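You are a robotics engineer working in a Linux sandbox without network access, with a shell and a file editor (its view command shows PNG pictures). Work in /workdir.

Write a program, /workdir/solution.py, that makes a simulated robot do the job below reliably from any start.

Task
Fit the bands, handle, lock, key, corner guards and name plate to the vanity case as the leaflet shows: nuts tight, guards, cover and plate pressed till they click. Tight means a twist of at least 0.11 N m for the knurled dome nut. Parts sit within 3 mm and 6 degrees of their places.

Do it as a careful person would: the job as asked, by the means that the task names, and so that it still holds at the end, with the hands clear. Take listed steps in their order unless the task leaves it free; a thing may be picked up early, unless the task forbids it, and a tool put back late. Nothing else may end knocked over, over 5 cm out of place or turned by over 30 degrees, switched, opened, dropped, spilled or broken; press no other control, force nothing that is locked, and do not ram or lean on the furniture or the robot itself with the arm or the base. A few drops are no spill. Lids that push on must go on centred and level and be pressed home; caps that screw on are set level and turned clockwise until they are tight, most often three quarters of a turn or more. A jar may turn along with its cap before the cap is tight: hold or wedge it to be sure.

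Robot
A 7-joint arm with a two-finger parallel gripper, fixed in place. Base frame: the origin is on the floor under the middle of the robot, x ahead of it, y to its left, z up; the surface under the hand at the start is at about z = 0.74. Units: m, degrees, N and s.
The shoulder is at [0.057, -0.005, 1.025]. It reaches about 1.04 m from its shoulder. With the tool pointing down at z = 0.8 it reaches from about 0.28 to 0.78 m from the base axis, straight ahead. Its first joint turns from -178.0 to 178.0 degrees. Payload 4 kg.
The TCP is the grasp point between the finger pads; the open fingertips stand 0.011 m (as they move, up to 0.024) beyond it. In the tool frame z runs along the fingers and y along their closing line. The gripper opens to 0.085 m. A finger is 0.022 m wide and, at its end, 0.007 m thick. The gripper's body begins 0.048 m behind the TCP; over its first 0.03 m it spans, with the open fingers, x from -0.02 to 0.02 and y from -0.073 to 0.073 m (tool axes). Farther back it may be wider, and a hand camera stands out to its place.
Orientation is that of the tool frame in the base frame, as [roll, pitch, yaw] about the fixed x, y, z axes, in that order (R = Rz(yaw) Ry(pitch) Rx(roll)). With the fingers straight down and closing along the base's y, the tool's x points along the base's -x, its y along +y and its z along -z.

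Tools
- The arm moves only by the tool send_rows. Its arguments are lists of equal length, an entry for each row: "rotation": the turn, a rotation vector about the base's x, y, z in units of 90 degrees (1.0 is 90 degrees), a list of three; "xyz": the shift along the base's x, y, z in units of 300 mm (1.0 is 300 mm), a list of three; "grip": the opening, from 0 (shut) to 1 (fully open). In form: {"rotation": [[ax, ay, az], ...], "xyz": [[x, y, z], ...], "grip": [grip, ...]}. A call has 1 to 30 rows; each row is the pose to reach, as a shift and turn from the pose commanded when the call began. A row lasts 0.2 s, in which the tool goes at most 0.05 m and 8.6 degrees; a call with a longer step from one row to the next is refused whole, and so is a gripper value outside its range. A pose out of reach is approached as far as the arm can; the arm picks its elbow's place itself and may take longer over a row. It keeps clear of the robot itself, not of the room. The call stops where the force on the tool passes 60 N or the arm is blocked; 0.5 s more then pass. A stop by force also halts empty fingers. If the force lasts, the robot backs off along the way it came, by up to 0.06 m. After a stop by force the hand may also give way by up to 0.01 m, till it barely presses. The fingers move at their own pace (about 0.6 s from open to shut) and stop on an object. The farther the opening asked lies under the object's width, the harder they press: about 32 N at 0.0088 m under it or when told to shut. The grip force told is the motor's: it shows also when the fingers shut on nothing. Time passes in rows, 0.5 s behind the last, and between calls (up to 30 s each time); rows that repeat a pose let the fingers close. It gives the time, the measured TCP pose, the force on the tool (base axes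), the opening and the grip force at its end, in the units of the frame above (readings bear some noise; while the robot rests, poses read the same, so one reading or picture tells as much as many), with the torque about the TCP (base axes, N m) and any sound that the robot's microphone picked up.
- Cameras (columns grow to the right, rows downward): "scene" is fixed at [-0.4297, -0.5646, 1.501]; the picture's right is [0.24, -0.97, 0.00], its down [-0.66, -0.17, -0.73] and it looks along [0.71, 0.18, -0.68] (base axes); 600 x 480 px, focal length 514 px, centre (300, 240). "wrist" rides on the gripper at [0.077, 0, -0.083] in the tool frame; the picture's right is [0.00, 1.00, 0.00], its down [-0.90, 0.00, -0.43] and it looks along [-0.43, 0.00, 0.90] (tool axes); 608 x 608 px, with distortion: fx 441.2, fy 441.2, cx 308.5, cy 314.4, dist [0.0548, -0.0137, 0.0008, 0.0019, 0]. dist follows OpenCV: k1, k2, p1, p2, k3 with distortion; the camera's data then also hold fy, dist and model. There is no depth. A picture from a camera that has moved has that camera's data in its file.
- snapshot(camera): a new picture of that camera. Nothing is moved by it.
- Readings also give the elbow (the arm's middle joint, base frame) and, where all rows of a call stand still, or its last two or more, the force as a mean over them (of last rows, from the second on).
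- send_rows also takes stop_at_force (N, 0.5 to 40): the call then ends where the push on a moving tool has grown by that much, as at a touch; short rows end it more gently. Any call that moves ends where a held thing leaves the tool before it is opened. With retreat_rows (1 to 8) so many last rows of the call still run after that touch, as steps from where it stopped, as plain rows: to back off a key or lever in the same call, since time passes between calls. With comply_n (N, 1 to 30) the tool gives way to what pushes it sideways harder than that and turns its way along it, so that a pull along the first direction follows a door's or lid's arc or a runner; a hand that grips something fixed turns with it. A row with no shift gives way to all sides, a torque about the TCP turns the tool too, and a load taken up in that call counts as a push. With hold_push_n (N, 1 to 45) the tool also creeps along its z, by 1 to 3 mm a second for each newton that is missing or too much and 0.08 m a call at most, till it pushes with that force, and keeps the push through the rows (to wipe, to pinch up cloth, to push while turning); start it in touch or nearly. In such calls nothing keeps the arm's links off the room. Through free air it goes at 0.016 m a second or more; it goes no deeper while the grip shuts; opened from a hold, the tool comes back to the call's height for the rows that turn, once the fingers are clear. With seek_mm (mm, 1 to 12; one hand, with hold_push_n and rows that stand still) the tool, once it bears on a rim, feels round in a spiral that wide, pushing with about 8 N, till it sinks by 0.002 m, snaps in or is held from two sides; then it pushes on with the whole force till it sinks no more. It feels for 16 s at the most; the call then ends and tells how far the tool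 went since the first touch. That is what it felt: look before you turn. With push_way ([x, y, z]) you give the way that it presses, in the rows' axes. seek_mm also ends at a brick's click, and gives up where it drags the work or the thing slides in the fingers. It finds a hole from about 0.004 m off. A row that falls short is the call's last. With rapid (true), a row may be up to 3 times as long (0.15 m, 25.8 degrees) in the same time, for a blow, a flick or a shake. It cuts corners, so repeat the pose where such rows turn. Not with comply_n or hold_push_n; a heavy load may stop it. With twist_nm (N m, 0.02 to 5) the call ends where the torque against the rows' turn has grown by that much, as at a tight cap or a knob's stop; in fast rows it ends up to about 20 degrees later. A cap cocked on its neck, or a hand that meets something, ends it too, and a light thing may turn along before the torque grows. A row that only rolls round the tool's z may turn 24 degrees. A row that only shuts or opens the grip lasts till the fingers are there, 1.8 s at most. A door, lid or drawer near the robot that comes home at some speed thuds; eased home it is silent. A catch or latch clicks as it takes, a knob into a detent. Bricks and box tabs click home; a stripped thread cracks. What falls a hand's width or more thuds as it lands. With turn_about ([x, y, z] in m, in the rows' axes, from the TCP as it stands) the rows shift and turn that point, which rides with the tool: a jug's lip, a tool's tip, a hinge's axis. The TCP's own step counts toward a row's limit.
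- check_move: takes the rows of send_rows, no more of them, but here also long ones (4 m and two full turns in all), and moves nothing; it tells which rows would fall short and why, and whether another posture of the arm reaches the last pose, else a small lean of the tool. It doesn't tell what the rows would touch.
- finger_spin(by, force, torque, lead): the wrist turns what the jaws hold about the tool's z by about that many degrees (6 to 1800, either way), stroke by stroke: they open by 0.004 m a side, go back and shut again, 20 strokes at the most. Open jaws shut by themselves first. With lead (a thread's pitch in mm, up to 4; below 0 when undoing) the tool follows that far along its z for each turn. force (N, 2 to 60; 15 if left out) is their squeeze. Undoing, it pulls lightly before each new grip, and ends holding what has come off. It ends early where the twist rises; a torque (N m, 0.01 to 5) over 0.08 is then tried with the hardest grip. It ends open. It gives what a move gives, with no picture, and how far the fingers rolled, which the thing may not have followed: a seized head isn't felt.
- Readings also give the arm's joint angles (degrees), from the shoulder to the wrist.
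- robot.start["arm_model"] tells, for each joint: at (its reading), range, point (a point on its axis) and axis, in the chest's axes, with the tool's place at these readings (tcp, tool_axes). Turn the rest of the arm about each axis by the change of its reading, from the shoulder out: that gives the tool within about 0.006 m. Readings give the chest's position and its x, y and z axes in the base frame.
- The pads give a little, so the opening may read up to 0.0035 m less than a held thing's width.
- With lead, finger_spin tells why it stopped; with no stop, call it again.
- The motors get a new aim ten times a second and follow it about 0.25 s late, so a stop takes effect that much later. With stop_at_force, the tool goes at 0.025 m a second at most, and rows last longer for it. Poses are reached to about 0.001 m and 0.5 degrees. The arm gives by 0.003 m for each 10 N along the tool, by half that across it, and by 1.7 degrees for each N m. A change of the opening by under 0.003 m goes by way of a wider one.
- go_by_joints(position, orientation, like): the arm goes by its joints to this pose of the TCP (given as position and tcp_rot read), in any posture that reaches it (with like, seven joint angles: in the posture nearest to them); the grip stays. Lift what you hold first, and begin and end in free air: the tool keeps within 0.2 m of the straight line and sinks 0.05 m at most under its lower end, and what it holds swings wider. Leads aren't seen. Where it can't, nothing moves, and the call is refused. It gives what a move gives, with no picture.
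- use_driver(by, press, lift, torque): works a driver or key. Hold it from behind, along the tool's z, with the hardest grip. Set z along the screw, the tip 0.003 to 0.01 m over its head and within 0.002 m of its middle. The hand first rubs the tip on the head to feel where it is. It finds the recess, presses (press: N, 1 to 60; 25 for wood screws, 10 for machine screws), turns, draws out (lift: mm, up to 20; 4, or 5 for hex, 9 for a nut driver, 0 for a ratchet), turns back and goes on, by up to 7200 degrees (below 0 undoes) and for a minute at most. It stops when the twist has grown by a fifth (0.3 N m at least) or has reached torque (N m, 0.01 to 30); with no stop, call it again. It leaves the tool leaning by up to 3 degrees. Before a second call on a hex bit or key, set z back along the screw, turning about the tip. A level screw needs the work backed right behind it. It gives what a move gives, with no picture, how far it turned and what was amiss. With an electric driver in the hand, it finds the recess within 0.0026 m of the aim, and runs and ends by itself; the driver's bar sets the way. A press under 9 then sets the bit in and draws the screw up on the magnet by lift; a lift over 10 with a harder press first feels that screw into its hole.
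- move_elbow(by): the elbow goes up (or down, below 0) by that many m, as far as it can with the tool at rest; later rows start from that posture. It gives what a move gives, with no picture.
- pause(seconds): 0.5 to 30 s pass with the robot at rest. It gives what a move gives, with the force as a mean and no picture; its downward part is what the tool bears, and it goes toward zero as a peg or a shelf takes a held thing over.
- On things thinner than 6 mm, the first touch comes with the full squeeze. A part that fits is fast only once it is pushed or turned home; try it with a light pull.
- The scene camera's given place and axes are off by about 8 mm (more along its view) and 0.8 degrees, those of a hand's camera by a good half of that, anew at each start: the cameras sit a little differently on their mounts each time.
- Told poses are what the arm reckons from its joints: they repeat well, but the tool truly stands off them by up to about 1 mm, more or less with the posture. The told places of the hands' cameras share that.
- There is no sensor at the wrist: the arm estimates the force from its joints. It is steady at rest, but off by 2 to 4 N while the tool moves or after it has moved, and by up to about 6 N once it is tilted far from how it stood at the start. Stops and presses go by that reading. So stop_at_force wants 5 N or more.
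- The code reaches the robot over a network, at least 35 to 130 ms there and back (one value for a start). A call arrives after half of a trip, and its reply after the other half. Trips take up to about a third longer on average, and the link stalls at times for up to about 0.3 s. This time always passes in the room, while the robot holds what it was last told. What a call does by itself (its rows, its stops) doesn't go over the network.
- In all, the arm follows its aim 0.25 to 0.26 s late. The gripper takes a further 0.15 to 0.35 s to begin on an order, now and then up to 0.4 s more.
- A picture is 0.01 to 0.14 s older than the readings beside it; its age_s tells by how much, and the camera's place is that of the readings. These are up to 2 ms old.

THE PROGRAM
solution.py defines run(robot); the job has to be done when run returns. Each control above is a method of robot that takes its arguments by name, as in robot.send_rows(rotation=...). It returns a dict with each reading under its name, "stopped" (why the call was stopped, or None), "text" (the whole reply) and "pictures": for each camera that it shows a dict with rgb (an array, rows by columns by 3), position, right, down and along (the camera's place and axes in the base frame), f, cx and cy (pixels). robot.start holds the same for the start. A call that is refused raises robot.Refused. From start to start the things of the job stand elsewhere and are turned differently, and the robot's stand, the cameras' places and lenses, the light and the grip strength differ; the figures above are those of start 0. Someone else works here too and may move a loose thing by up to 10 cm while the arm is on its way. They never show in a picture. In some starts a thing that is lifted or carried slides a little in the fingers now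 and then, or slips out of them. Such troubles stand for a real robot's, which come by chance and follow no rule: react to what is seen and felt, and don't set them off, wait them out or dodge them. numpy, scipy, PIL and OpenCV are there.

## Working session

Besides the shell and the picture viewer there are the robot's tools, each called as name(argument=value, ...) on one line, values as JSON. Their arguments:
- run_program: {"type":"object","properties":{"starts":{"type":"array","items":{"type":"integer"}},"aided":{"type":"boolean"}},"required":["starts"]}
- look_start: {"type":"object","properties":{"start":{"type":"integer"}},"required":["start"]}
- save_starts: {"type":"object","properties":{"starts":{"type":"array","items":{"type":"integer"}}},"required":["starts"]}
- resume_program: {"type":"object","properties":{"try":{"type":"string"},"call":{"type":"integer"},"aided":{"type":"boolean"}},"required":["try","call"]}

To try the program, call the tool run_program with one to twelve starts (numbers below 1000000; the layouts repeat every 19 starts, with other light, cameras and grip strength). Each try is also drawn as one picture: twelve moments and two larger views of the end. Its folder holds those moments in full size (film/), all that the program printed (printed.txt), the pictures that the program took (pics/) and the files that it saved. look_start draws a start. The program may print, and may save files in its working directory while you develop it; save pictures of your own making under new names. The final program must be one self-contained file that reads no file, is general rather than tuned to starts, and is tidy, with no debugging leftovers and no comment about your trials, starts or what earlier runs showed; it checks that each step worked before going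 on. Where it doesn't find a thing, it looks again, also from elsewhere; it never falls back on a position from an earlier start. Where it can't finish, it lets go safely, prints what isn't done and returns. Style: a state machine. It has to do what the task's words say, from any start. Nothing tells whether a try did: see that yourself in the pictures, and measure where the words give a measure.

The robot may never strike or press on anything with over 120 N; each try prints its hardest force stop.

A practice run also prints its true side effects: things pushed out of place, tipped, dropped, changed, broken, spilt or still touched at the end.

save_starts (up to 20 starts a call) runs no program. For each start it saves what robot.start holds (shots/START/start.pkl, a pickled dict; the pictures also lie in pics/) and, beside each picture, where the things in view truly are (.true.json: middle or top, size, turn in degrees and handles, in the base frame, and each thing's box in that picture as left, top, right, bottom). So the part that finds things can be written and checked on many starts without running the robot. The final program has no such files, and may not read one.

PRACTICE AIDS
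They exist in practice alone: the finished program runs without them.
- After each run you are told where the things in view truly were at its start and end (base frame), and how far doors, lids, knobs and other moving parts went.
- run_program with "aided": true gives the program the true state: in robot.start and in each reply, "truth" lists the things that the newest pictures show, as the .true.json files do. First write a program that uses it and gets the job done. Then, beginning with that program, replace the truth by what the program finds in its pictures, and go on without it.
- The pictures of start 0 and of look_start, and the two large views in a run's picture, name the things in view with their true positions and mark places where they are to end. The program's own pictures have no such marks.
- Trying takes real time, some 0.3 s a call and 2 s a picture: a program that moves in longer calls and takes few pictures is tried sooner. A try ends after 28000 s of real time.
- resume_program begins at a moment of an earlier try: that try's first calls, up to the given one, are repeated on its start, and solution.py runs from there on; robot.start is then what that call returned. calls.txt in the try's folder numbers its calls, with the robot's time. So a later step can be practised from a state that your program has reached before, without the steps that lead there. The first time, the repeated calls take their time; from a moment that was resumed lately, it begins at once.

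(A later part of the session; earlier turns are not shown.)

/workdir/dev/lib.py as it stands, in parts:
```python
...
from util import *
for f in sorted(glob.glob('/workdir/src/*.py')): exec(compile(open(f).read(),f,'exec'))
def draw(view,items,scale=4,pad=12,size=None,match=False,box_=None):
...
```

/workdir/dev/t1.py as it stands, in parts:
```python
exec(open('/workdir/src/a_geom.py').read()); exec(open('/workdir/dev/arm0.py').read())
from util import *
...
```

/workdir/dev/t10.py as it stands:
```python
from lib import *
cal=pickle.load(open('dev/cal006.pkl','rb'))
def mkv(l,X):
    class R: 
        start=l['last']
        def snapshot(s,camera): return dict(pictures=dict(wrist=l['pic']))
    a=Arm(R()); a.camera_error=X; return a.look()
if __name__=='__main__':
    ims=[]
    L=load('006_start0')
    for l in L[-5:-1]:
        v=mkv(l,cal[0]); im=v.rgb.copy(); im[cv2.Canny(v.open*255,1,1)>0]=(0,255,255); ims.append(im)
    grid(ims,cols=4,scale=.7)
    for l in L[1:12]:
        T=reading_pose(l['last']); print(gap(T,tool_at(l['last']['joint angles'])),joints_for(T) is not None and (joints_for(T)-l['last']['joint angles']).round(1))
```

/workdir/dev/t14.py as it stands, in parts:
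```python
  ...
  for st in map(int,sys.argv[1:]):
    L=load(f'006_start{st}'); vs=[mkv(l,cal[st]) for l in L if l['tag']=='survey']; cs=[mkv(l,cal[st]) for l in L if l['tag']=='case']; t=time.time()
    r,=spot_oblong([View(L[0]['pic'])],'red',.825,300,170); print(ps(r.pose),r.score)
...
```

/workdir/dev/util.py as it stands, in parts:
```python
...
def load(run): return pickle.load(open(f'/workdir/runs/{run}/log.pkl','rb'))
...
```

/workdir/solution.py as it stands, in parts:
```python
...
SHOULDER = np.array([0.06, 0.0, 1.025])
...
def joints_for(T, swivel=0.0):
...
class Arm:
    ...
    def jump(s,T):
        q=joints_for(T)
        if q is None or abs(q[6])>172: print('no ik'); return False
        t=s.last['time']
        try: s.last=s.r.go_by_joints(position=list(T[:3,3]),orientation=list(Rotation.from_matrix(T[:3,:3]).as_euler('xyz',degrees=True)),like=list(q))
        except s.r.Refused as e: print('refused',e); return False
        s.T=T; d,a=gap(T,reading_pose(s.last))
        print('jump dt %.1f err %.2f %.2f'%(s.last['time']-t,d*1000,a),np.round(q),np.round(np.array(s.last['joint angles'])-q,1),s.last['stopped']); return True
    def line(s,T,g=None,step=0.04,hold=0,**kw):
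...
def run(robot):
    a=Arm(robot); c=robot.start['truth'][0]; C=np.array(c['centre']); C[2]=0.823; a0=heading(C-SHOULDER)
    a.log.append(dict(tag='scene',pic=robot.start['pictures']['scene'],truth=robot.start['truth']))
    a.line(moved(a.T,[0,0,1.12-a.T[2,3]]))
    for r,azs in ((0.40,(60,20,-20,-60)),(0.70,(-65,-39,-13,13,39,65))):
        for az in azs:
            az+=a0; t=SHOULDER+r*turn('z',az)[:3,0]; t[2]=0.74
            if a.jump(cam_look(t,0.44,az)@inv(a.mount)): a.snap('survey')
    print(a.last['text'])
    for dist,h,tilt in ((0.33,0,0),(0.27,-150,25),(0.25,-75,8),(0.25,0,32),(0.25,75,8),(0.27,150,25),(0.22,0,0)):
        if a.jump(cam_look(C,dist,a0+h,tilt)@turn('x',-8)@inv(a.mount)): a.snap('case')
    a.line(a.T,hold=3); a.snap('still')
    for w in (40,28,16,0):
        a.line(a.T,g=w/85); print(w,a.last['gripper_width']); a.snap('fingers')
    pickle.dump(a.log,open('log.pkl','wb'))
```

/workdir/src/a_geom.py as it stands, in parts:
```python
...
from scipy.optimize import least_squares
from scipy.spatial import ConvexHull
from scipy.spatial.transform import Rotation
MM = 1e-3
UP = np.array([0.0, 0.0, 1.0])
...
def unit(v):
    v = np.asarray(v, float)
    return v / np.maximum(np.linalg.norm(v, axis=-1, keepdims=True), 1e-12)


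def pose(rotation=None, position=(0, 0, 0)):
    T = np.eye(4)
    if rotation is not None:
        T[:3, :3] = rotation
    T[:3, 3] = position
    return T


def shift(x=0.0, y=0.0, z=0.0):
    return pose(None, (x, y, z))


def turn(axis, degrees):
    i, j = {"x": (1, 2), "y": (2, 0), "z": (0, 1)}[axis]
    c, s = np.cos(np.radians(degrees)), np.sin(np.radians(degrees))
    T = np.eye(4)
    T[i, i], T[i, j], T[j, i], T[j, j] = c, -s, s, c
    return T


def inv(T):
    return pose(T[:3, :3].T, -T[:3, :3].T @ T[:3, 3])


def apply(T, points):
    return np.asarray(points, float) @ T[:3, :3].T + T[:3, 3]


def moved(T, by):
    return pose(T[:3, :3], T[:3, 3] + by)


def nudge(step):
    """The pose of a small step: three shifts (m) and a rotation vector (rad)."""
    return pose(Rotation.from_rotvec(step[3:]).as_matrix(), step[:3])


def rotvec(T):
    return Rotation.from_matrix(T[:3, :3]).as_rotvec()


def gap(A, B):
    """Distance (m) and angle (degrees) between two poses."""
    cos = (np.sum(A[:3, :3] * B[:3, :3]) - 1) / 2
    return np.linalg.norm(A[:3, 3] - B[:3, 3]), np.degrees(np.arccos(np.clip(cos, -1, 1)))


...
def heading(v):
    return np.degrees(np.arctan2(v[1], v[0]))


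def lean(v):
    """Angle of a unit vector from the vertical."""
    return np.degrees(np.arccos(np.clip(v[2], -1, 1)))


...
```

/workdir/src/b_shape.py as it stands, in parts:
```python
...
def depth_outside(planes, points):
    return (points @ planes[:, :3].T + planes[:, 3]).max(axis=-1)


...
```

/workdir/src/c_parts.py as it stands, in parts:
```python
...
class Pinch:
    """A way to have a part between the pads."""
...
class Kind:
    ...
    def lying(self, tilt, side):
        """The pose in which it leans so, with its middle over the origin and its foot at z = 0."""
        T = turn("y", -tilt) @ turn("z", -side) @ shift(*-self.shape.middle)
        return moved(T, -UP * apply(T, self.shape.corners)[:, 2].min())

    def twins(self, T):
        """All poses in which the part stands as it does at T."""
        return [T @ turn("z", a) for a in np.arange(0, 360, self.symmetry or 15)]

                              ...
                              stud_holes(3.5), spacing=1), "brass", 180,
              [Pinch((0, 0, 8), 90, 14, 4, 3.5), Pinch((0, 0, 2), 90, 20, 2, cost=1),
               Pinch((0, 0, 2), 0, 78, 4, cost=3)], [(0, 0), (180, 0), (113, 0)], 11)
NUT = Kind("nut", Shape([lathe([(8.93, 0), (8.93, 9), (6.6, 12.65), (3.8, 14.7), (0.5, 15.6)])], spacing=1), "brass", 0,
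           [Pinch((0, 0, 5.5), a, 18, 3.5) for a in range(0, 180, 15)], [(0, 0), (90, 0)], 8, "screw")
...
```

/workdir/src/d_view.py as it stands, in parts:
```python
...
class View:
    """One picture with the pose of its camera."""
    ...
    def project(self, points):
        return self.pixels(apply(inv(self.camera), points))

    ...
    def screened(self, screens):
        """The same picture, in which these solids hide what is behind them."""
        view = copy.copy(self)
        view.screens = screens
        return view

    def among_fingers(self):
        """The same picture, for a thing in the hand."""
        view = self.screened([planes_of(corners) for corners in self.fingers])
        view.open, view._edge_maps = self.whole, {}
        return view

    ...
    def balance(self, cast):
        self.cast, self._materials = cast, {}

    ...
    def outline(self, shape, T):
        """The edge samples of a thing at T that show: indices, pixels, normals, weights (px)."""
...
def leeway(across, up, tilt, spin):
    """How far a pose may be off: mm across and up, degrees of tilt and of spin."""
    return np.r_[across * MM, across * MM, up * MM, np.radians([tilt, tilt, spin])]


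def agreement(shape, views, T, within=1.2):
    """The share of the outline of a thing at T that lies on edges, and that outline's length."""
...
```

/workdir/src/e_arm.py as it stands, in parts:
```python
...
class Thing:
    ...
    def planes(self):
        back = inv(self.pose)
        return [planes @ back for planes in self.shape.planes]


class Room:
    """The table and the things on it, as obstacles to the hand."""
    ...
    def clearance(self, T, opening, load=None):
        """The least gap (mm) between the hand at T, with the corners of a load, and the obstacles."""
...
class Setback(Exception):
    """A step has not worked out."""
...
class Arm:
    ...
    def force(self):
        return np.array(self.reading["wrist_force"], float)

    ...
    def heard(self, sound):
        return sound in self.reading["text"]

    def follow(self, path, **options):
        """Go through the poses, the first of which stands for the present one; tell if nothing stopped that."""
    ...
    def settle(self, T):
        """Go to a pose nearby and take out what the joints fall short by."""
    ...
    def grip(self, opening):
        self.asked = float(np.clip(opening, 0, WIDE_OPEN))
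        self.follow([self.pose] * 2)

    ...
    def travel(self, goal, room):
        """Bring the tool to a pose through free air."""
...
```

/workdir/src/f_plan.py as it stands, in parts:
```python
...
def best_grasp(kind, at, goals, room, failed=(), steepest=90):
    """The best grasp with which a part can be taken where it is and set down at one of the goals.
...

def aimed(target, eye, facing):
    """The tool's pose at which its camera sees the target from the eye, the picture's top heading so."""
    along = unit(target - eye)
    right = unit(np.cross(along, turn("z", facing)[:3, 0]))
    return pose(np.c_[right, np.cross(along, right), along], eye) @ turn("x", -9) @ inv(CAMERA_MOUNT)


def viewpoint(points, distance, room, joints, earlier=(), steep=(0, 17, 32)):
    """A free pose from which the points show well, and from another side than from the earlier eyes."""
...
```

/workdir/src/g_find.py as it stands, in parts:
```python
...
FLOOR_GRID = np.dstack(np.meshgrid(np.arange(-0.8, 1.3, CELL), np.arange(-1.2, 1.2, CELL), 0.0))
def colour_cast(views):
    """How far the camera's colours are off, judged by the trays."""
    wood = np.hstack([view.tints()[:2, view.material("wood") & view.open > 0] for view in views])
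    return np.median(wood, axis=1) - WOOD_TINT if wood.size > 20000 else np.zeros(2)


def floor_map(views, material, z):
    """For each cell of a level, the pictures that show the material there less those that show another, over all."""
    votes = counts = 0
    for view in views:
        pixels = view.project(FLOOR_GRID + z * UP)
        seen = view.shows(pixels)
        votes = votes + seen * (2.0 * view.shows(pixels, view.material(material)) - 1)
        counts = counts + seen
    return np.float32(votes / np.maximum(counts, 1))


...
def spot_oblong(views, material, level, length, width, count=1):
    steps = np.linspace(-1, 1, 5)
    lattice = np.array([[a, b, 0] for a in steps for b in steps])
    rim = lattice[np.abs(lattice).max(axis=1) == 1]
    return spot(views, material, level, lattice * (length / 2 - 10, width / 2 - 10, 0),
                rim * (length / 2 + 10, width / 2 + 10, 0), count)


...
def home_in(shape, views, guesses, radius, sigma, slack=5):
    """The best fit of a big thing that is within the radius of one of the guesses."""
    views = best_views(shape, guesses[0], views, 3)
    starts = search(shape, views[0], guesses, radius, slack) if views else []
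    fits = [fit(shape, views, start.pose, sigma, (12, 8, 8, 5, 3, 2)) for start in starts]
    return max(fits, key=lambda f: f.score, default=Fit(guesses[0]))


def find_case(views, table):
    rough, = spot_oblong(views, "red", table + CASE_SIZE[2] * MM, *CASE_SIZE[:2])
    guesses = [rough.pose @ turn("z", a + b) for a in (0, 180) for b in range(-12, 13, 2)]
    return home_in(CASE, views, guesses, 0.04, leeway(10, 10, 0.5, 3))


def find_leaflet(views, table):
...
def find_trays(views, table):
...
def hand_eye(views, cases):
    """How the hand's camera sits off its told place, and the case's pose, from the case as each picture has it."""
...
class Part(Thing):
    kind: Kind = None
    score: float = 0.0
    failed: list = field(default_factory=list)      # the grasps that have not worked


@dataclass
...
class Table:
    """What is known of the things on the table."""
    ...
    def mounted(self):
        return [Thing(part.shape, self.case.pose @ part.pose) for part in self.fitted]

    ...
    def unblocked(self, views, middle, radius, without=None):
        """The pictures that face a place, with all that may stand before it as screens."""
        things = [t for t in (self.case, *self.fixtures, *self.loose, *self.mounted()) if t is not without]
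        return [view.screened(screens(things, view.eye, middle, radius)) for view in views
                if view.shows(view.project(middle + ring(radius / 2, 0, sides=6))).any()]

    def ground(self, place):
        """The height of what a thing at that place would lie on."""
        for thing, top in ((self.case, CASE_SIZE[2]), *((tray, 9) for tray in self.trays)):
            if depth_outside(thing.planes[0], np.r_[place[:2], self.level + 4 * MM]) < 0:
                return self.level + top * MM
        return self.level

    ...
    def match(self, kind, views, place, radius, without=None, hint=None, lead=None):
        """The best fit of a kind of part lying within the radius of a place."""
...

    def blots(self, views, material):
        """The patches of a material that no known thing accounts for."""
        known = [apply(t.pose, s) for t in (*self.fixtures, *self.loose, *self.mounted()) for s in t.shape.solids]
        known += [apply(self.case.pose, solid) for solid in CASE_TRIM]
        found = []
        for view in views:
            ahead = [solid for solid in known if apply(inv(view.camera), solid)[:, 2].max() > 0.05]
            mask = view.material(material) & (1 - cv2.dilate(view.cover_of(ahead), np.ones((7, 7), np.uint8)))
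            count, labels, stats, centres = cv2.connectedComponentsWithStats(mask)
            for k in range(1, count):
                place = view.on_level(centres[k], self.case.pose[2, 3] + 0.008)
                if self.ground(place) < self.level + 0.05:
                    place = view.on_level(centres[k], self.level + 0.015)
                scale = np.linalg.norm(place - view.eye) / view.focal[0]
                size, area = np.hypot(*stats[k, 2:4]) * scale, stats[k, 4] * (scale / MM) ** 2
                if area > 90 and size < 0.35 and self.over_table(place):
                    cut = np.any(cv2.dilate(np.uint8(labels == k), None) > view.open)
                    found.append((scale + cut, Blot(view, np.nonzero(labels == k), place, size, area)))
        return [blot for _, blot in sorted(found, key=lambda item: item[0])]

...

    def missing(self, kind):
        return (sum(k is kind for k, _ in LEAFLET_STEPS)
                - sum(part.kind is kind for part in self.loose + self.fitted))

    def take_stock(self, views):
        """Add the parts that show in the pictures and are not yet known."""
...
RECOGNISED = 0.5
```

```bash
cd /workdir && cat > src/h_job.py <<'E'
# ---------------------------------------------------------------- the job

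class State(Enum):
    SURVEY = auto()
    CALIBRATE = auto()
    CHOOSE = auto()
    SEARCH = auto()
    INSPECT = auto()
    PLAN = auto()
    PICK = auto()
    SET_ASIDE = auto()
    PLACE = auto()
    PRESS = auto()
    SCREW = auto()
    VERIFY = auto()
    RECOVER = auto()
    FINISH = auto()
    END = auto()


TABLE_GUESS = 0.74
SURVEY_HEIGHT = 0.48
SURVEY_STOPS = [(0.43, a) for a in (54, 18, -18, -54)] + [(0.70, a) for a in (-60, -36, -12, 12, 36, 60)]
CALIBRATION_STOPS = ((0.27, -140, 25), (0.25, -70, 8), (0.25, 0, 30), (0.22, 0, 0), (0.25, 70, 8), (0.27, 140, 25))


class Job:
    def __init__(self, robot):
        self.arm = Arm(robot)
        self.todo = list(LEAFLET_STEPS)
        self.table = None
        self.cast = np.zeros(2)
        self.views = []         # the latest pictures of what is being worked on
        self.part = None
        self.grasp = None
        self.step = None
        self.held = None        # the pose of the part in the tool's frame
        self.setbacks = 0

    def run(self):
        state = State.SURVEY
        while state is not State.END:
            dbg("==", state.name, self.todo and self.todo[0][0].name)  #DBG
            try:
                state = getattr(self, state.name.lower())()
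            except (Setback, self.arm.robot.Refused) as setback:
                dbg("SETBACK", state.name, setback, show=True)  #DBG
                self.setbacks += 1
                state = State.END if state is State.FINISH else State.RECOVER if self.setbacks < 6 else State.FINISH
        if self.todo:
            print("Not done:", ", ".join(kind.name for kind, _ in self.todo))

    # ------------------------------------------------------------ looking

    def look(self):
        view = self.arm.look()
        view.balance(self.cast)
        return view

    def look_at(self, points, distance, earlier=(), without=None, **options):
        T = viewpoint(points, distance, self.table.room(without), self.arm.joints, [v.eye for v in earlier], **options)
        self.arm.travel(T, self.table.room())
        return self.look()

    def sweep(self, middle):
        """Pictures from high up of the table to both sides of a heading."""
        sky = Room(TABLE_GUESS, [Thing(ROBOT_STAND, shift(*SHOULDER))])
        self.arm.line(moved(self.arm.pose, UP * max(TABLE_GUESS + 0.37 - self.arm.pose[2, 3], 0)))
        views = []
        for radius, bearing in SURVEY_STOPS:
            eye = shift(*SHOULDER[:2], TABLE_GUESS + SURVEY_HEIGHT) @ turn("z", middle + bearing) @ shift(radius)
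            T = eye @ turn("z", -90) @ turn("x", 180) @ inv(CAMERA_MOUNT)
            if (q := joints_for(T)) is not None:
                if not self.arm.jump(T, q):
                    self.arm.travel(T, sky)
                views.append(self.look())
        return views

    def survey(self):
        scene = View(self.arm.robot.snapshot(camera="scene")["pictures"]["scene"])
        rough, = spot_oblong([scene], "red", TABLE_GUESS + CASE_SIZE[2] * MM, *CASE_SIZE[:2])
        self.views = self.sweep(heading((rough.pose if rough.score > 0.3 else self.arm.pose)[:3, 3] - SHOULDER))
        self.cast = self.cast + colour_cast(self.views)
        for view in self.views:
            view.balance(self.cast)
        case = find_case(self.views, TABLE_GUESS)
        dbg("case", case)  #DBG
        if case.score < 0.2:
            raise Setback("the case is not to be seen")
        self.table = Table(case.pose)
        self.table.fixtures += find_leaflet(self.views, self.table.level)
        return State.CALIBRATE

    def calibrate(self):
        """Find how the hand's camera sits from pictures of the case, and then all things in the pictures so far."""
        case, room = self.table.case.pose, self.table.room()
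        views, fits = [], []
        for distance, facing, tilt in CALIBRATION_STOPS:
            facing += heading(case[:3, 3] - SHOULDER)
            poses = [aimed(case[:3, 3], case[:3, 3] + d * (turn("z", facing) @ turn("y", a))[:3, 2], facing)
                     for d in (distance, distance + 0.05) for a in (tilt, tilt - 12, tilt + 12)]
            free = [T for T in poses if joints_for(T) is not None and room.clearance(T, WIDE_OPEN) > 45]
            if free:
                self.arm.travel(free[0], room)
                views.append(self.look())
                guesses = [moved(case, z * UP) @ turn("z", a + b) for z in (0, -0.008, 0.008) for a in (0, 180) for b in (0, -2, 2)]
                fits.append(home_in(CASE, views[-1:], guesses, 0.025, leeway(10, 10, 2, 2)))
                dbg("calibration", fits[-1])  #DBG
        good = [(view, found.pose) for view, found in zip(views, fits) if found.score > 0.7]
        if len(good) < 4:
            raise Setback("the case is not where it was")
        self.arm.camera_error, case = hand_eye(*zip(*good))
        dbg("hand eye", self.arm.camera_error, case)  #DBG
        self.views += views
        for view in self.views:
            view.camera = view.tool @ CAMERA_MOUNT @ self.arm.camera_error
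        self.table = table = Table(case)
        table.fixtures += find_leaflet(self.views, table.level)
        table.trays = find_trays(self.views, table.level)
        table.bare = floor_map(self.views, "table", table.level) > 0
        table.take_stock(self.views)
        dbg("stock", len(table.fixtures), len(table.trays), len(table.loose), *table.loose)  #DBG
        return State.CHOOSE

    def choose(self):
        if not self.todo:
            return State.FINISH
        parts = [part for part in self.table.loose if part.kind is self.todo[0][0]]
        if not parts:
            return State.SEARCH
        self.part = max(parts, key=lambda part: part.score - 0.2 * len(part.failed))
        return State.INSPECT

    def search(self):
        self.table.take_stock(self.sweep(heading(self.table.case.pose[:3, 3] - SHOULDER)))
        if not any(part.kind is self.todo[0][0] for part in self.table.loose):
            raise Setback(f"no {self.todo[0][0].name} is to be seen")
        return State.CHOOSE

    def inspect(self):
        """Measure the part's pose from two sides."""
        part, table = self.part, self.table
        self.views = []
        for _ in range(2):
            self.views.append(self.look_at(apply(part.pose, part.shape.corners), 0.165 + 0.8 * part.shape.radius, self.views, part))
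        found = table.match(part.kind, self.views, part.middle, 0.01, without=part, hint=part.pose)
        dbg("match", found)  #DBG
        if found.score < RECOGNISED - 0.2:
            table.loose.remove(part)
            table.take_stock(self.views)
            raise Setback(f"the {part.kind.name} is not where it was")
        part.pose = table.refine(part, self.views, found.pose).pose
        dbg("part", part)  #DBG
        return State.PLAN

    def plan(self):
        part, table = self.part, self.table
        steps = [step for step in self.todo if step[0] is part.kind]
        goals = [(T, 0.0) for _, place in steps for T in part.kind.twins(table.case.pose @ place)]
        self.grasp = best_grasp(part.kind, part.pose, goals, table.room(part), part.failed)
        if self.grasp is None:
            raise Setback(f"there is no way to take the {part.kind.name}")
        self.step = min(steps, key=lambda step: gap(table.case.pose @ step[1], self.grasp.goal)[0])
        dbg("grasp", self.grasp.pinch, self.grasp.tool, self.grasp.opening, self.grasp.cost, self.step[1])  #DBG
        return State.PICK

    # ------------------------------------------------------------ handling

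    def pick(self):
        arm, part, grasp, table = self.arm, self.part, self.grasp, self.table
        arm.grip(grasp.opening)
        arm.travel(part.pose @ grasp.tool @ shift(z=-0.035), table.room())
        view = self.look()
        found = table.refine(part, [view, *self.views], part.pose)
        last = agreement(part.shape, table.unblocked([view], part.middle, part.shape.radius, part), found.pose, 2)
        dbg("before grasp", found, last)  #DBG
        part.pose = found.pose
        take = part.pose @ grasp.tool
        arm.settle(take @ shift(z=-0.015))
        if not arm.line(take, stop_at_force=9) and gap(arm.pose, take)[0] > 2 * MM:
            raise Setback("the fingers have met something")
        dbg("at grasp", inv(take) @ arm.pose)  #DBG
        self.held = inv(arm.pose) @ part.pose
        arm.grip(grasp.pinch.width - 10)
        table.loose.remove(part)
        arm.load = apply(self.held, part.shape.corners)
        arm.line(moved(arm.pose, 0.03 * UP), step=0.01)
        if abs(arm.opening - grasp.pinch.width + 1) > 3.5:
            raise Setback(f"the {part.kind.name} is not in the fingers")
        self.held = inv(grasp.tool)
        return State.PLACE

    def see_held(self, view):
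        part, pinch = self.part, self.grasp.pinch
        axes = view.tool @ shift(*(self.held @ pinch.axes)[:3, 3])
        sigma = np.r_[2 * MM, 0.5 * MM, 0.4 * MM, np.radians([2, 3, 2])]
        found = fit(part.shape, [view.among_fingers()], view.tool @ self.held, sigma, axes=axes)
        dbg("held", found, inv(axes) @ found.pose @ inv(view.tool @ self.held) @ axes)  #DBG
        shot(view.among_fingers(), [(part.shape, found.pose)], "held")  #DBG
        self.held = inv(view.tool) @ found.pose

    def see_case(self, views):
        table = self.table
        things = table.mounted() + table.loose
        seen = [view.screened([planes for thing in things + ([] if self.held is None else [Thing(self.part.shape, view.tool @ self.held)])
                               if thing.middle[2] > table.case.pose[2, 3] - 0.01 for planes in thing.planes]) for view in views]
        found = fit(CASE, seen, table.case.pose, leeway(0.7, 0.5, 0.1, 0.2))
        dbg("case", found, inv(table.case.pose) @ found.pose)  #DBG
        table.case.pose = found.pose

    def place(self):
        arm, part, table = self.arm, self.part, self.table
        place = inv(table.case.pose) @ self.grasp.goal

        def over(height):
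            return table.case.pose @ shift(z=height * MM) @ place @ inv(self.held)

        for height in (part.kind.entry + 45, part.kind.entry + 5):
            arm.travel(over(height), table.room())
            view = self.look()
            self.see_held(view)
            self.see_case([view])
        arm.settle(over(part.kind.entry + 3))
        arm.line(over(-2), step=0.002, stop_at_force=6)
        dbg("seated", inv(table.case.pose @ place) @ arm.pose @ self.held, arm.force)  #DBG
        self.look()  #DBG
        if part.kind.fastening == "press":
            for push in (8, 14, 20, 28, 36):
                arm.follow([arm.pose] * 4, hold_push_n=push, push_way=[0, 0, -1])
                dbg("pressed", push, inv(table.case.pose @ place) @ arm.pose @ self.held, arm.force, arm.reading["text"][-200:])  #DBG
                if arm.heard("click"):
                    break
        part.pose = arm.pose @ self.held
        if part.kind.fastening == "screw":
            return State.SCREW
        self.let_go()
        return State.VERIFY

    def screw(self):
        arm = self.arm
        for _ in range(3):
            arm.reading = arm.robot.finger_spin(by=50, torque=0.15, lead=0.8)
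            dbg("spin", inv(self.table.case.pose) @ arm.pose, arm.reading["text"])  #DBG
        self.let_go()
        return State.VERIFY

    def let_go(self):
        arm = self.arm
        arm.grip(self.grasp.pinch.width + LET_GO)
        self.held = arm.load = None
        arm.line(arm.pose @ shift(z=-0.035), step=0.012)

    def verify(self):
        part, table = self.part, self.table
        self.arm.grip(WIDE_OPEN)
        views = []
        for _ in range(2):
            views.append(self.look_at(apply(part.pose, part.shape.corners), 0.18 + 0.6 * part.shape.radius, views))
        self.see_case(views)
        found = fit(part.shape, table.unblocked(views, part.middle, part.shape.radius), part.pose, leeway(2, 2, 3, 3))
        dbg("verify", found, inv(table.case.pose @ self.step[1]) @ found.pose, show=True)  #DBG
        shot(views[0], [(part.shape, found.pose), (CASE, table.case.pose)], "verify")  #DBG
        part.pose = inv(table.case.pose) @ found.pose
        table.fitted.append(part)
        self.todo = [step for step in self.todo if step is not self.step]
        return State.CHOOSE

    def recover(self):
        return State.FINISH

    def finish(self):
        return State.END


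def run(robot):
    Job(robot).run()
E
python3 - <<'E'
s=open('/workdir/src/g_find.py').read()
s=s.replace('''    def blots(self''','''    def refine(self, part, views, guess):
        """The pose of a loose part, taken to lie flat unless the pictures speak against it."""
        views = self.unblocked(views, part.middle, part.shape.radius, part)
        free = fit(part.shape, views, guess, leeway(2, 2, 4, 4), (5, 3, 2, 2))
        ups = [twin[2, :3] for rest in part.kind.rests for twin in part.kind.twins(part.kind.lying(*rest))]
        up = free.pose[:3, :3] @ max(ups, key=lambda up: up @ free.pose[2, :3])
        middle = shift(*apply(free.pose, part.shape.middle))
        level = middle @ nudge(np.r_[0, 0, 0, np.cross(up, UP)]) @ inv(middle) @ free.pose
        flat = fit(part.shape, views, level, leeway(2, 2, 0.02, 4), (4, 3, 2))
        dbg("refine", free, flat)  #DBG
        shot(views[0], [(part.shape, free.pose)], "refine")  #DBG
        return flat if lean(up) < 7 and flat.score > free.score - 0.025 else free

    def blots(self''')
open('/workdir/src/g_find.py','w').write(s)
s=open('/workdir/src/a_geom.py').read().replace('field\n','field\nfrom enum import Enum, auto\n',1); open('/workdir/src/a_geom.py','w').write(s)
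E
cat > dev/hooks.py <<'E'


import pickle, time as _time, traceback
np.set_printoptions(precision=3, suppress=True, linewidth=200)
_LOG = {"f": None, "n": 0, "t": 0.0, "shots": 0, "dir": "."}
def _fmt(x):
    if isinstance(x, Fit): return "Fit(%.2f %d %s)" % (x.score, x.length, _fmt(x.pose))
    if isinstance(x, Part): return "\n   <%s %.2f %s>" % (x.kind.name, x.score, _fmt(x.pose))
    if isinstance(x, np.ndarray) and x.shape == (4, 4):
        if gap(x, np.eye(4))[1] < 20: return "[%.2f %.2f %.2f | %.1f %.1f %.1f]" % (*x[:3, 3] * 1000, *np.degrees(rotvec(x)))
        return "[%.1f %.1f %.1f y%.1f t%.1f]" % (*x[:3, 3] * 1000, heading(x[:3, 0]), lean(x[:3, 2]))
    if isinstance(x, float): return "%.3f" % x
    if isinstance(x, (tuple, list)): return "(" + " ".join(map(_fmt, x)) + ")"
    return str(x)
def dbg(*a, show=False):
    line = "%d %.0fs " % (_LOG["n"], _LOG["t"]) + " ".join(map(_fmt, a))
    if _LOG["f"]: _LOG["f"].write(line + "\n"); _LOG["f"].flush()
    elif _LOG.get("print"): print(line)
def shot(view, items, tag):
    if not _LOG["f"]: return
    outs = [view.outline(s, T)[1] for s, T in items]
    px = view.project(apply(items[0][1], items[0][0].corners)).clip(0, 608); c = (px.min(0) + px.max(0)) / 2; r = np.ptp(px, axis=0).max() / 2 + 25
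    k = 250 / r; M = np.array([[k, 0, 250 - c[0] * k], [0, k, 250 - c[1] * k]]); im = cv2.warpAffine(view.rgb, M, (500, 500), flags=cv2.INTER_CUBIC)
    for p, col in zip(outs, [(0, 255, 255), (255, 0, 255), (0, 0, 255)] * 9):
        for q in p @ M[:, :2].T + M[:, 2]: cv2.circle(im, (int(q[0] * 16), int(q[1] * 16)), 12, col, -1, cv2.LINE_AA, 4)
    cv2.putText(im, "%d %s" % (_LOG["n"], tag), (3, 16), 0, 0.55, (255, 255, 255), 1, cv2.LINE_AA)
    _LOG.setdefault("ims", []).append((_LOG["n"], tag, cv2.imencode(".jpg", im)[1]))
class _Spy:
    def __init__(s, robot): s.r = robot; s.start = robot.start; s.Refused = robot.Refused; s.calls = [("start", {}, s.slim(robot.start))]
    def slim(s, r):
        r = dict(r); r["pictures"] = {c: {k: v for k, v in p.items() if k != "rgb"} for c, p in (r.get("pictures") or {}).items()}; return r
    def __getattr__(s, name):
        def call(**kw):
            try: r = getattr(s.r, name)(**kw)
            except s.Refused as e: s.calls.append((name, kw, str(e))); dbg("   REFUSED", name, e); raise
            s.calls.append((name, kw, s.slim(r))); _LOG["n"] += 1; _LOG["t"] = r.get("time", _LOG["t"])
            if "position" in r:
                dbg("   .", name, len(kw.get("grip", [])), {k: v for k, v in kw.items() if k not in ("rotation", "xyz", "grip", "position", "orientation", "like")} or "",
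                    "w%.1f" % (r["gripper_width"] * 1000), "F", np.array(r["wrist_force"]).round(1), "M", np.array(r["wrist_torque"]).round(3), "q", np.round(r["joint angles"]).astype(int), r["stopped"] or "",
                    *["%s=%s" % (k, v) for k, v in r.items() if k not in s.start and not k.startswith("joints allow") and k not in ("stopped", "text", "truth")])
            return r
        return call
def run(robot):
    _LOG["f"] = open("log.txt", "w"); spy = _Spy(robot); t = _time.process_time()
    try: Job(spy).run()
    except Exception: dbg(traceback.format_exc()); print(traceback.format_exc()[-400:])
    dbg("cpu", _time.process_time() - t)
    pickle.dump(spy.calls, open("calls.pkl", "wb")); pickle.dump(_LOG.get("ims", []), open("shots.pkl", "wb"))
E
cat > dev/build.sh <<'E'
#!/bin/bash
# build.sh dev|final
cd /workdir
if [ "$1" = final ]; then cat src/*.py | grep -v '#DBG' > solution.py; else cat src/*.py dev/hooks.py $2 > solution.py; fi
python3 -m py_compile solution.py && wc -l solution.py
E
chmod +x dev/build.sh; dev/build.sh dev
python3 - <<'E'
s=open('/workdir/dev/lib.py').read().replace("sorted(glob.glob('/workdir/src/*.py'))","sorted(glob.glob('/workdir/src/*.py'))+['/workdir/dev/hooks.py']"); open('/workdir/dev/lib.py','w').write(s)
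E
cat > dev/t15.py <<'E'
from t14 import *
for st in map(int,sys.argv[1:]):
    f=f'/tmp/tb{st}.pkl'
    KS=[GUARD,BAND,SADDLE,HANDLE,BRIDGE,NUT,BARREL,PLATE,COVER,KEY]
    L=load(f'006_start{st}'); vs=[mkv(l,cal[st]) for l in L if l['tag'] in('survey','case')]; cast=colour_cast(vs)
    for v in vs: v.balance(cast)
    tb=Table(find_case(vs,.74).pose); tb.fixtures+=find_leaflet(vs,tb.level); tb.trays=find_trays(vs,tb.level); tb.bare=floor_map(vs,'table',tb.level)>0
    if not os.path.exists(f):
        tb.take_stock(vs); pickle.dump([(KS.index(p.kind),tb.refine(p,vs,p.pose).pose) for p in tb.loose],open(f,'wb'))
    tb.loose=[Part(KS[k].shape,T,KS[k]) for k,T in pickle.load(open(f,'rb'))]; todo=list(LEAFLET_STEPS)
    for p in sorted(tb.loose,key=lambda p:KS.index(p.kind)):
        steps=[s for s in todo if s[0] is p.kind]; t=time.time()
        g=best_grasp(p.kind,p.pose,[(T,0) for _,pl in steps for T in p.kind.twins(tb.case.pose@pl)],tb.room(p))
        s=steps[0] if g is None else min(steps,key=lambda s:gap(tb.case.pose@s[1],g.goal)[0])
        print('%-12s r%.2f t%.0f %.1fs'%(p.kind.name,np.linalg.norm((p.middle-SHOULDER)[:2]),lean(p.pose[:3,2]),time.time()-t),g and 'cost %.2f w%d/%d pick tilt %.0f place tilt %.0f'%(g.cost,g.pinch.width,g.opening,lean(-(p.pose@g.tool)[:3,2]),lean(-g.tool[:3,2])))
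        todo=[x for x in todo if x is not s]; tb.loose.remove(p); p.pose=s[1]; tb.fitted.append(p)
E
(./py dev/t15.py 0 > /tmp/o1 2>&1 &  ./py dev/t15.py 6; wait; cat /tmp/o1)
```

```text
1605 solution.py
corner guard r0.59 t42 0.1s cost 2.60 w19/31 pick tilt 15 place tilt 30
corner guard r0.45 t52 0.2s cost 2.87 w19/25 pick tilt 36 place tilt 18
corner guard r0.78 t42 0.2s None
corner guard r0.61 t42 0.1s cost 1.11 w19/31 pick tilt 42 place tilt 0
band         r0.53 t0 0.1s cost 0.35 w28/40 pick tilt 0 place tilt 0
band         r0.57 t0 0.1s cost 0.35 w28/40 pick tilt 0 place tilt 0
saddle       r0.64 t0 0.1s cost 0.35 w22/34 pick tilt 0 place tilt 0
saddle       r0.67 t0 0.0s cost 0.35 w22/34 pick tilt 0 place tilt 0
handle       r0.47 t0 0.0s cost 0.00 w14/26 pick tilt 0 place tilt 0
bridge       r0.73 t0 0.4s cost 4.42 w78/85 pick tilt 6 place tilt 6
bridge       r0.68 t0 0.4s cost 4.04 w78/85 pick tilt 0 place tilt 0
nut          r0.72 t0 0.2s cost 0.34 w18/30 pick tilt 6 place tilt 6
nut          r0.72 t0 0.2s cost 0.34 w18/30 pick tilt 6 place tilt 6
nut          r0.86 t0 0.1s cost 2.62 w18/30 pick tilt 30 place tilt 30
nut          r0.32 t0 0.1s cost 0.00 w18/30 pick tilt 0 place tilt 0
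lock barrel  r0.51 t0 0.0s cost 0.00 w12/24 pick tilt 0 place tilt 0
name plate   r0.58 t0 0.1s cost 0.50 w50/62 pick tilt 0 place tilt 0
lock cover   r0.62 t0 0.1s cost 0.30 w43/55 pick tilt 0 place tilt 0
key          r0.59 t0 0.0s cost 0.00 w2/14 pick tilt 0 place tilt 0
corner guard r0.73 t42 0.1s cost 4.74 w19/31 pick tilt 12 place tilt 48
corner guard r0.51 t42 0.2s cost 2.11 w19/31 pick tilt 20 place tilt 24
corner guard r0.56 t42 0.5s cost 2.45 w19/25 pick tilt 48 place tilt 6
corner guard r0.73 t42 0.3s None
band         r0.52 t0 0.1s cost 0.35 w28/40 pick tilt 0 place tilt 0
band         r0.48 t0 0.1s cost 0.35 w28/40 pick tilt 0 place tilt 0
saddle       r0.63 t0 0.1s cost 0.35 w22/34 pick tilt 0 place tilt 0
saddle       r0.60 t0 0.0s cost 0.35 w22/34 pick tilt 0 place tilt 0
handle       r0.52 t6 0.0s cost 0.02 w14/26 pick tilt 6 place tilt 0
bridge       r0.63 t0 0.6s cost 4.03 w78/85 pick tilt 0 place tilt 0
bridge       r0.39 t0 0.4s cost 4.03 w78/85 pick tilt 0 place tilt 0
nut          r0.53 t10 0.9s cost 0.68 w18/30 pick tilt 4 place tilt 6
nut          r0.36 t0 0.5s cost 0.00 w18/30 pick tilt 0 place tilt 0
nut          r0.69 t0 0.2s cost 0.00 w18/30 pick tilt 0 place tilt 0
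nut          r0.84 t0 0.1s cost 1.92 w18/30 pick tilt 24 place tilt 24
lock barrel  r0.37 t0 0.0s cost 0.30 w18/30 pick tilt 0 place tilt 0
name plate   r0.63 t0 0.1s cost 0.50 w50/62 pick tilt 0 place tilt 0
lock cover   r0.37 t0 0.1s cost 0.30 w43/55 pick tilt 0 place tilt 0
key          r0.66 t5 0.0s cost 0.01 w2/14 pick tilt 5 place tilt 0
```

```bash
cd /workdir && python3 - <<'E'
s=open('/workdir/src/c_parts.py').read()
s=s.replace('''[Pinch((0, 0, 8), 90, 14, 4, 3.5), Pinch((0, 0, 2), 90, 20, 2, cost=1),
               Pinch((0, 0, 2), 0, 78, 4, cost=3)]''','''[Pinch((0, 0, 8.5), 0, 19.5, 3, 3.5), Pinch((0, 0, 8.5), 90, 14, 3, 3.5),
               Pinch((0, 0, 2), 90, 20, 2, cost=1), Pinch((0, 0, 2), 0, 78, 4, cost=4)]''')
open('/workdir/src/c_parts.py','w').write(s)
s=open('/workdir/src/g_find.py').read()
s=s.replace('''    def missing(self''','''    def free_spots(self, part):
        """A few places within easy reach where there is room for the part and the hand, with their costs."""
        inland = cv2.erode(np.uint8(self.bare), np.ones((9, 9), np.uint8)) > 0
        for tray in self.trays:
            inland |= depth_outside(tray.planes[0], FLOOR_GRID + (self.level + 4 * MM) * UP) < 0
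        cells = FLOOR_GRID[inland] + (self.level + 4 * MM) * UP
        points = self.room(part).points
        space = cKDTree(points[:, :2]).query(cells[:, :2])[0] - part.shape.radius
        walls = cKDTree(points[points[:, 2] > self.level + 0.06, :2]).query(cells[:, :2])[0]
        for thing in (self.case, *self.fixtures):
            space[depth_outside(thing.planes[0], cells) < 0] = 0
        reach = np.linalg.norm((cells - SHOULDER)[:, :2], axis=1)
        cost = ((reach - 0.5) / 0.16) ** 2 + 0.02 / np.maximum(space, 1e-4) + (0.07 / (walls + 1e-4)) ** 2
        spots = []
        while len(spots) < 3 and cost.min(initial=9) < 5:
            cell = cells[cost.argmin()]
            spots.append((np.r_[cell[:2], self.ground(cell)], cost.min()))
            cost[np.linalg.norm(cells - cell, axis=1) < 0.09] = 9
        return spots

    def missing(self''')
open('/workdir/src/g_find.py','w').write(s)
s=open('/workdir/src/f_plan.py').read()
s=s.replace('''def aimed(''','''def interim_goals(kind, at, spots):
    """Poses, with costs, in which a part may be set down to be taken anew: upright, or else less overturned."""
    up = at[2, :3]
    attitudes = [(kind.lying(*kind.rests[0])[2, :3], 0.0)]
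    if lean(up) > 75:
        toward = unit(up * (1, 1, 0)) if lean(up) < 165 else np.array([0.0, 1.0, 0.0])
        attitudes += [(unit(UP + np.tan(np.radians(a)) * toward), 1 + a / 12) for a in (0, 12, 24)]
        attitudes += [(twin[2, :3], 6.0) for tilt, side in kind.rests[1:] if tilt < lean(up) - 20
                      for twin in kind.twins(kind.lying(tilt, side))[:2]]
    goals = []
    for (way, cost), (place, spot_cost), spin in itertools.product(attitudes, spots, range(0, 360, 30)):
        outward = heading(place - SHOULDER)
        T = shift(*place) @ turn("z", outward + spin) @ kind.lying(lean(way), heading(way))
        goals.append((T, cost + spot_cost + 3 * max(T[:3, 2] @ turn("z", outward)[:3, 0], 0)))
    return goals


def aimed(''')
open('/workdir/src/f_plan.py','w').write(s)
s=open('/workdir/src/a_geom.py').read().replace('import ConvexHull','import ConvexHull, cKDTree'); open('/workdir/src/a_geom.py','w').write(s)
s=open('/workdir/src/h_job.py').read()
a=s.index('        self.grasp = best_grasp('); b=s.index('        dbg("grasp"')
s=s[:a]+'''        room = table.room(part)
        self.grasp = best_grasp(part.kind, part.pose, goals, room, part.failed, 1 if part.kind is NUT else 90)
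        self.step = self.grasp and min(steps, key=lambda step: gap(table.case.pose @ step[1], self.grasp.goal)[0])
        if self.grasp is None or self.grasp.cost > 4 + 3 * part.set_aside:
            goals = interim_goals(part.kind, part.pose, table.free_spots(part))
            if (grasp := best_grasp(part.kind, part.pose, goals, room, part.failed)) is not None:
                self.grasp, self.step = grasp, None
        if self.grasp is None:
            raise Setback(f"there is no way to take the {part.kind.name}")
'''+s[b:]
s=s.replace('self.grasp.cost, self.step[1])','self.grasp.cost, self.step and self.step[1], self.grasp.goal)')
s=s.replace('''        return State.PLACE

''','''        return State.PLACE if self.step else State.SET_ASIDE

    def set_aside(self):
        """Put the part down where it can be taken in a better way."""
        arm, part, table = self.arm, self.part, self.table
        arm.travel(moved(self.grasp.goal @ inv(self.held), 0.03 * UP), table.room())
        self.see_held(self.look())
        arm.settle(moved(self.grasp.goal @ inv(self.held), 0.008 * UP))
        arm.line(moved(arm.pose, -0.011 * UP), step=0.002, stop_at_force=5)
        part.pose = arm.pose @ self.held
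        part.set_aside += 1
        self.let_go()
        table.loose.append(part)
        return State.INSPECT

''',1)
s=s.replace('''        self.views = []
        for _ in range(2):
            self.views.append(self.look_at(apply(part.pose, part.shape.corners), 0.165''','''        self.views = []
        for _ in range(2):
            self.views.append(self.look_at(apply(part.pose, part.shape.corners), 0.165''')
s=s.replace('''        self.arm.travel(T, self.table.room())
        return self.look()''','''        self.arm.travel(T, self.table.room())
        if self.arm.asked < WIDE_OPEN:
            self.arm.grip(WIDE_OPEN)
        return self.look()''').replace('''        self.arm.grip(WIDE_OPEN)
        views = []''','''        views = []''')
open('/workdir/src/h_job.py','w').write(s)
s=open('/workdir/src/g_find.py').read()
s=s.replace('''# the grasps that have not worked
''','''# the grasps that have not worked
    set_aside: int = 0                              # how often it has been put down to be taken anew
''')
open('/workdir/src/g_find.py','w').write(s)
E
dev/build.sh dev
```

```text
1662 solution.py
```

run_program(starts=[0,6], aided=true)

```text
start 0: the program ran to its end; ended at 138 s after 65 calls; force stops 0; side effects: vc corner on the floor; picture: runs/007_start0/film.png
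truly, at the start (base frame, m): red vanity case middle [0.362, -0.481, 0.794], turned 133.0 degrees; tan leather band middle [0.578, -0.041, 0.76], turned -134.0 degrees; tan leather band middle [0.536, -0.084, 0.76], turned -134.0 degrees; tan leather handle middle [0.523, -0.237, 0.776], turned -94.0 degrees; brass handle bridge middle [0.408, -0.174, 0.755], turned 136.0 degrees; brass handle bridge middle [0.541, -0.404, 0.746], turned -10.0 degrees; steel lock barrel middle [0.184, -0.348, 0.75], turned 37.0 degrees; small case key middle [0.035, -0.657, 0.767], turned -135.0 degrees; steel handle saddle middle [0.638, -0.175, 0.762], turned -134.0 degrees; steel handle saddle middle [0.676, -0.135, 0.762], turned -134.0 degrees; brass corner guard middle [0.062, -0.728, 0.758], turned 48.0 degrees; brass corner guard middle [0.045, -0.56, 0.758], turned -107.0 degrees; knurled dome nut middle [0.225, -0.315, 0.748], turned -155.0 degrees; knurled dome nut middle [0.335, -0.631, 0.748], turned -154.0 degrees; knurled dome nut middle [0.268, -0.81, 0.748], turned -62.0 degrees; knurled dome nut middle [0.219, -0.504, 0.748], turned 176.0 degrees
truly, at the end (base frame, m): red vanity case middle [0.362, -0.481, 0.794], turned 133.0 degrees; tan leather band middle [0.578, -0.041, 0.76], turned -134.0 degrees; tan leather band middle [0.536, -0.084, 0.76], turned -134.0 degrees; tan leather handle middle [0.523, -0.237, 0.776], turned -94.0 degrees; brass handle bridge middle [0.408, -0.174, 0.755], turned 136.0 degrees; brass handle bridge middle [0.541, -0.404, 0.746], turned -10.0 degrees; steel lock barrel middle [0.184, -0.348, 0.75], turned 37.0 degrees; small case key middle [0.035, -0.657, 0.767], turned -135.0 degrees; steel handle saddle middle [0.638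, -0.175, 0.762], turned -134.0 degrees; steel handle saddle middle [0.676, -0.135, 0.762], turned -134.0 degrees; brass corner guard middle [0.236, 0.581, 0.015], turned 89.0 degrees; brass corner guard middle [0.045, -0.56, 0.758], turned -107.0 degrees; knurled dome nut middle [0.225, -0.315, 0.748], turned -155.0 degrees; knurled dome nut middle [0.335, -0.631, 0.748], turned -154.0 degrees; knurled dome nut middle [0.268, -0.81, 0.748], turned -62.0 degrees; knurled dome nut middle [0.219, -0.504, 0.748], turned 176.0 degrees
Not done: corner guard, corner guard, corner guard, corner guard, band, band, saddle, saddle, handle, bridge, bridge, nut, nut, nut, nut, lock barrel, name plate, lock cover, key

start 6: the program ran to its end; ended at 187 s after 91 calls; force stops 0; side effects: vc corner is still touched; picture: runs/007_start6/film.png
truly, at the start (base frame, m): red vanity case middle [0.36, -0.283, 0.794], turned -91.0 degrees; tan leather band middle [0.631, 0.012, 0.76], turned -135.0 degrees; tan leather band middle [0.589, -0.03, 0.76], turned -135.0 degrees; tan leather handle middle [0.524, -0.092, 0.782], turned -45.0 degrees; brass handle bridge middle [0.537, -0.48, 0.746], turned 150.0 degrees; brass handle bridge middle [0.791, -0.018, 0.746], turned 161.0 degrees; steel lock barrel middle [0.26, -0.474, 0.759], turned -99.0 degrees; small case key middle [0.105, -0.586, 0.767], turned -135.0 degrees; steel handle saddle middle [0.689, -0.123, 0.762], turned -135.0 degrees; steel handle saddle middle [0.728, -0.084, 0.762], turned -135.0 degrees; brass corner guard middle [0.475, -0.45, 0.749], turned 176.0 degrees; brass corner guard middle [0.05, -0.588, 0.758], turned 29.0 degrees; knurled dome nut middle [0.433, -0.62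, 0.748], turned -32.0 degrees; knurled dome nut middle [0.122, -0.317, 0.748], turned -44.0 degrees; knurled dome nut middle [0.046, -0.719, 0.748], turned -128.0 degrees; knurled dome nut middle [0.373, -0.801, 0.748], turned 101.0 degrees
truly, at the end (base frame, m): red vanity case middle [0.36, -0.283, 0.794], turned -91.0 degrees; tan leather band middle [0.589, -0.03, 0.76], turned -135.0 degrees; tan leather handle middle [0.524, -0.092, 0.782], turned -45.0 degrees; brass handle bridge middle [0.537, -0.48, 0.746], turned 150.0 degrees; steel lock barrel middle [0.26, -0.474, 0.759], turned -99.0 degrees; small case key middle [0.105, -0.586, 0.767], turned -135.0 degrees; steel handle saddle middle [0.689, -0.123, 0.762], turned -135.0 degrees; steel handle saddle middle [0.728, -0.084, 0.762], turned -135.0 degrees; brass corner guard middle [0.475, -0.451, 0.779], turned 175.0 degrees; brass corner guard middle [0.05, -0.588, 0.758], turned 29.0 degrees; knurled dome nut middle [0.433, -0.62, 0.748], turned -32.0 degrees; knurled dome nut middle [0.122, -0.317, 0.748], turned -44.0 degrees; knurled dome nut middle [0.046, -0.719, 0.748], turned -128.0 degrees; knurled dome nut middle [0.373, -0.801, 0.748], turned 101.0 degrees; name plate middle [0.234, -0.551, 0.761], turned -135.0 degrees; brass corner guard middle [0.435, -0.147, 0.823], turned -1.0 degrees
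Not done: corner guard, corner guard, corner guard, band, band, saddle, saddle, handle, bridge, bridge, nut, nut, nut, nut, lock barrel, name plate, lock cover, key
```

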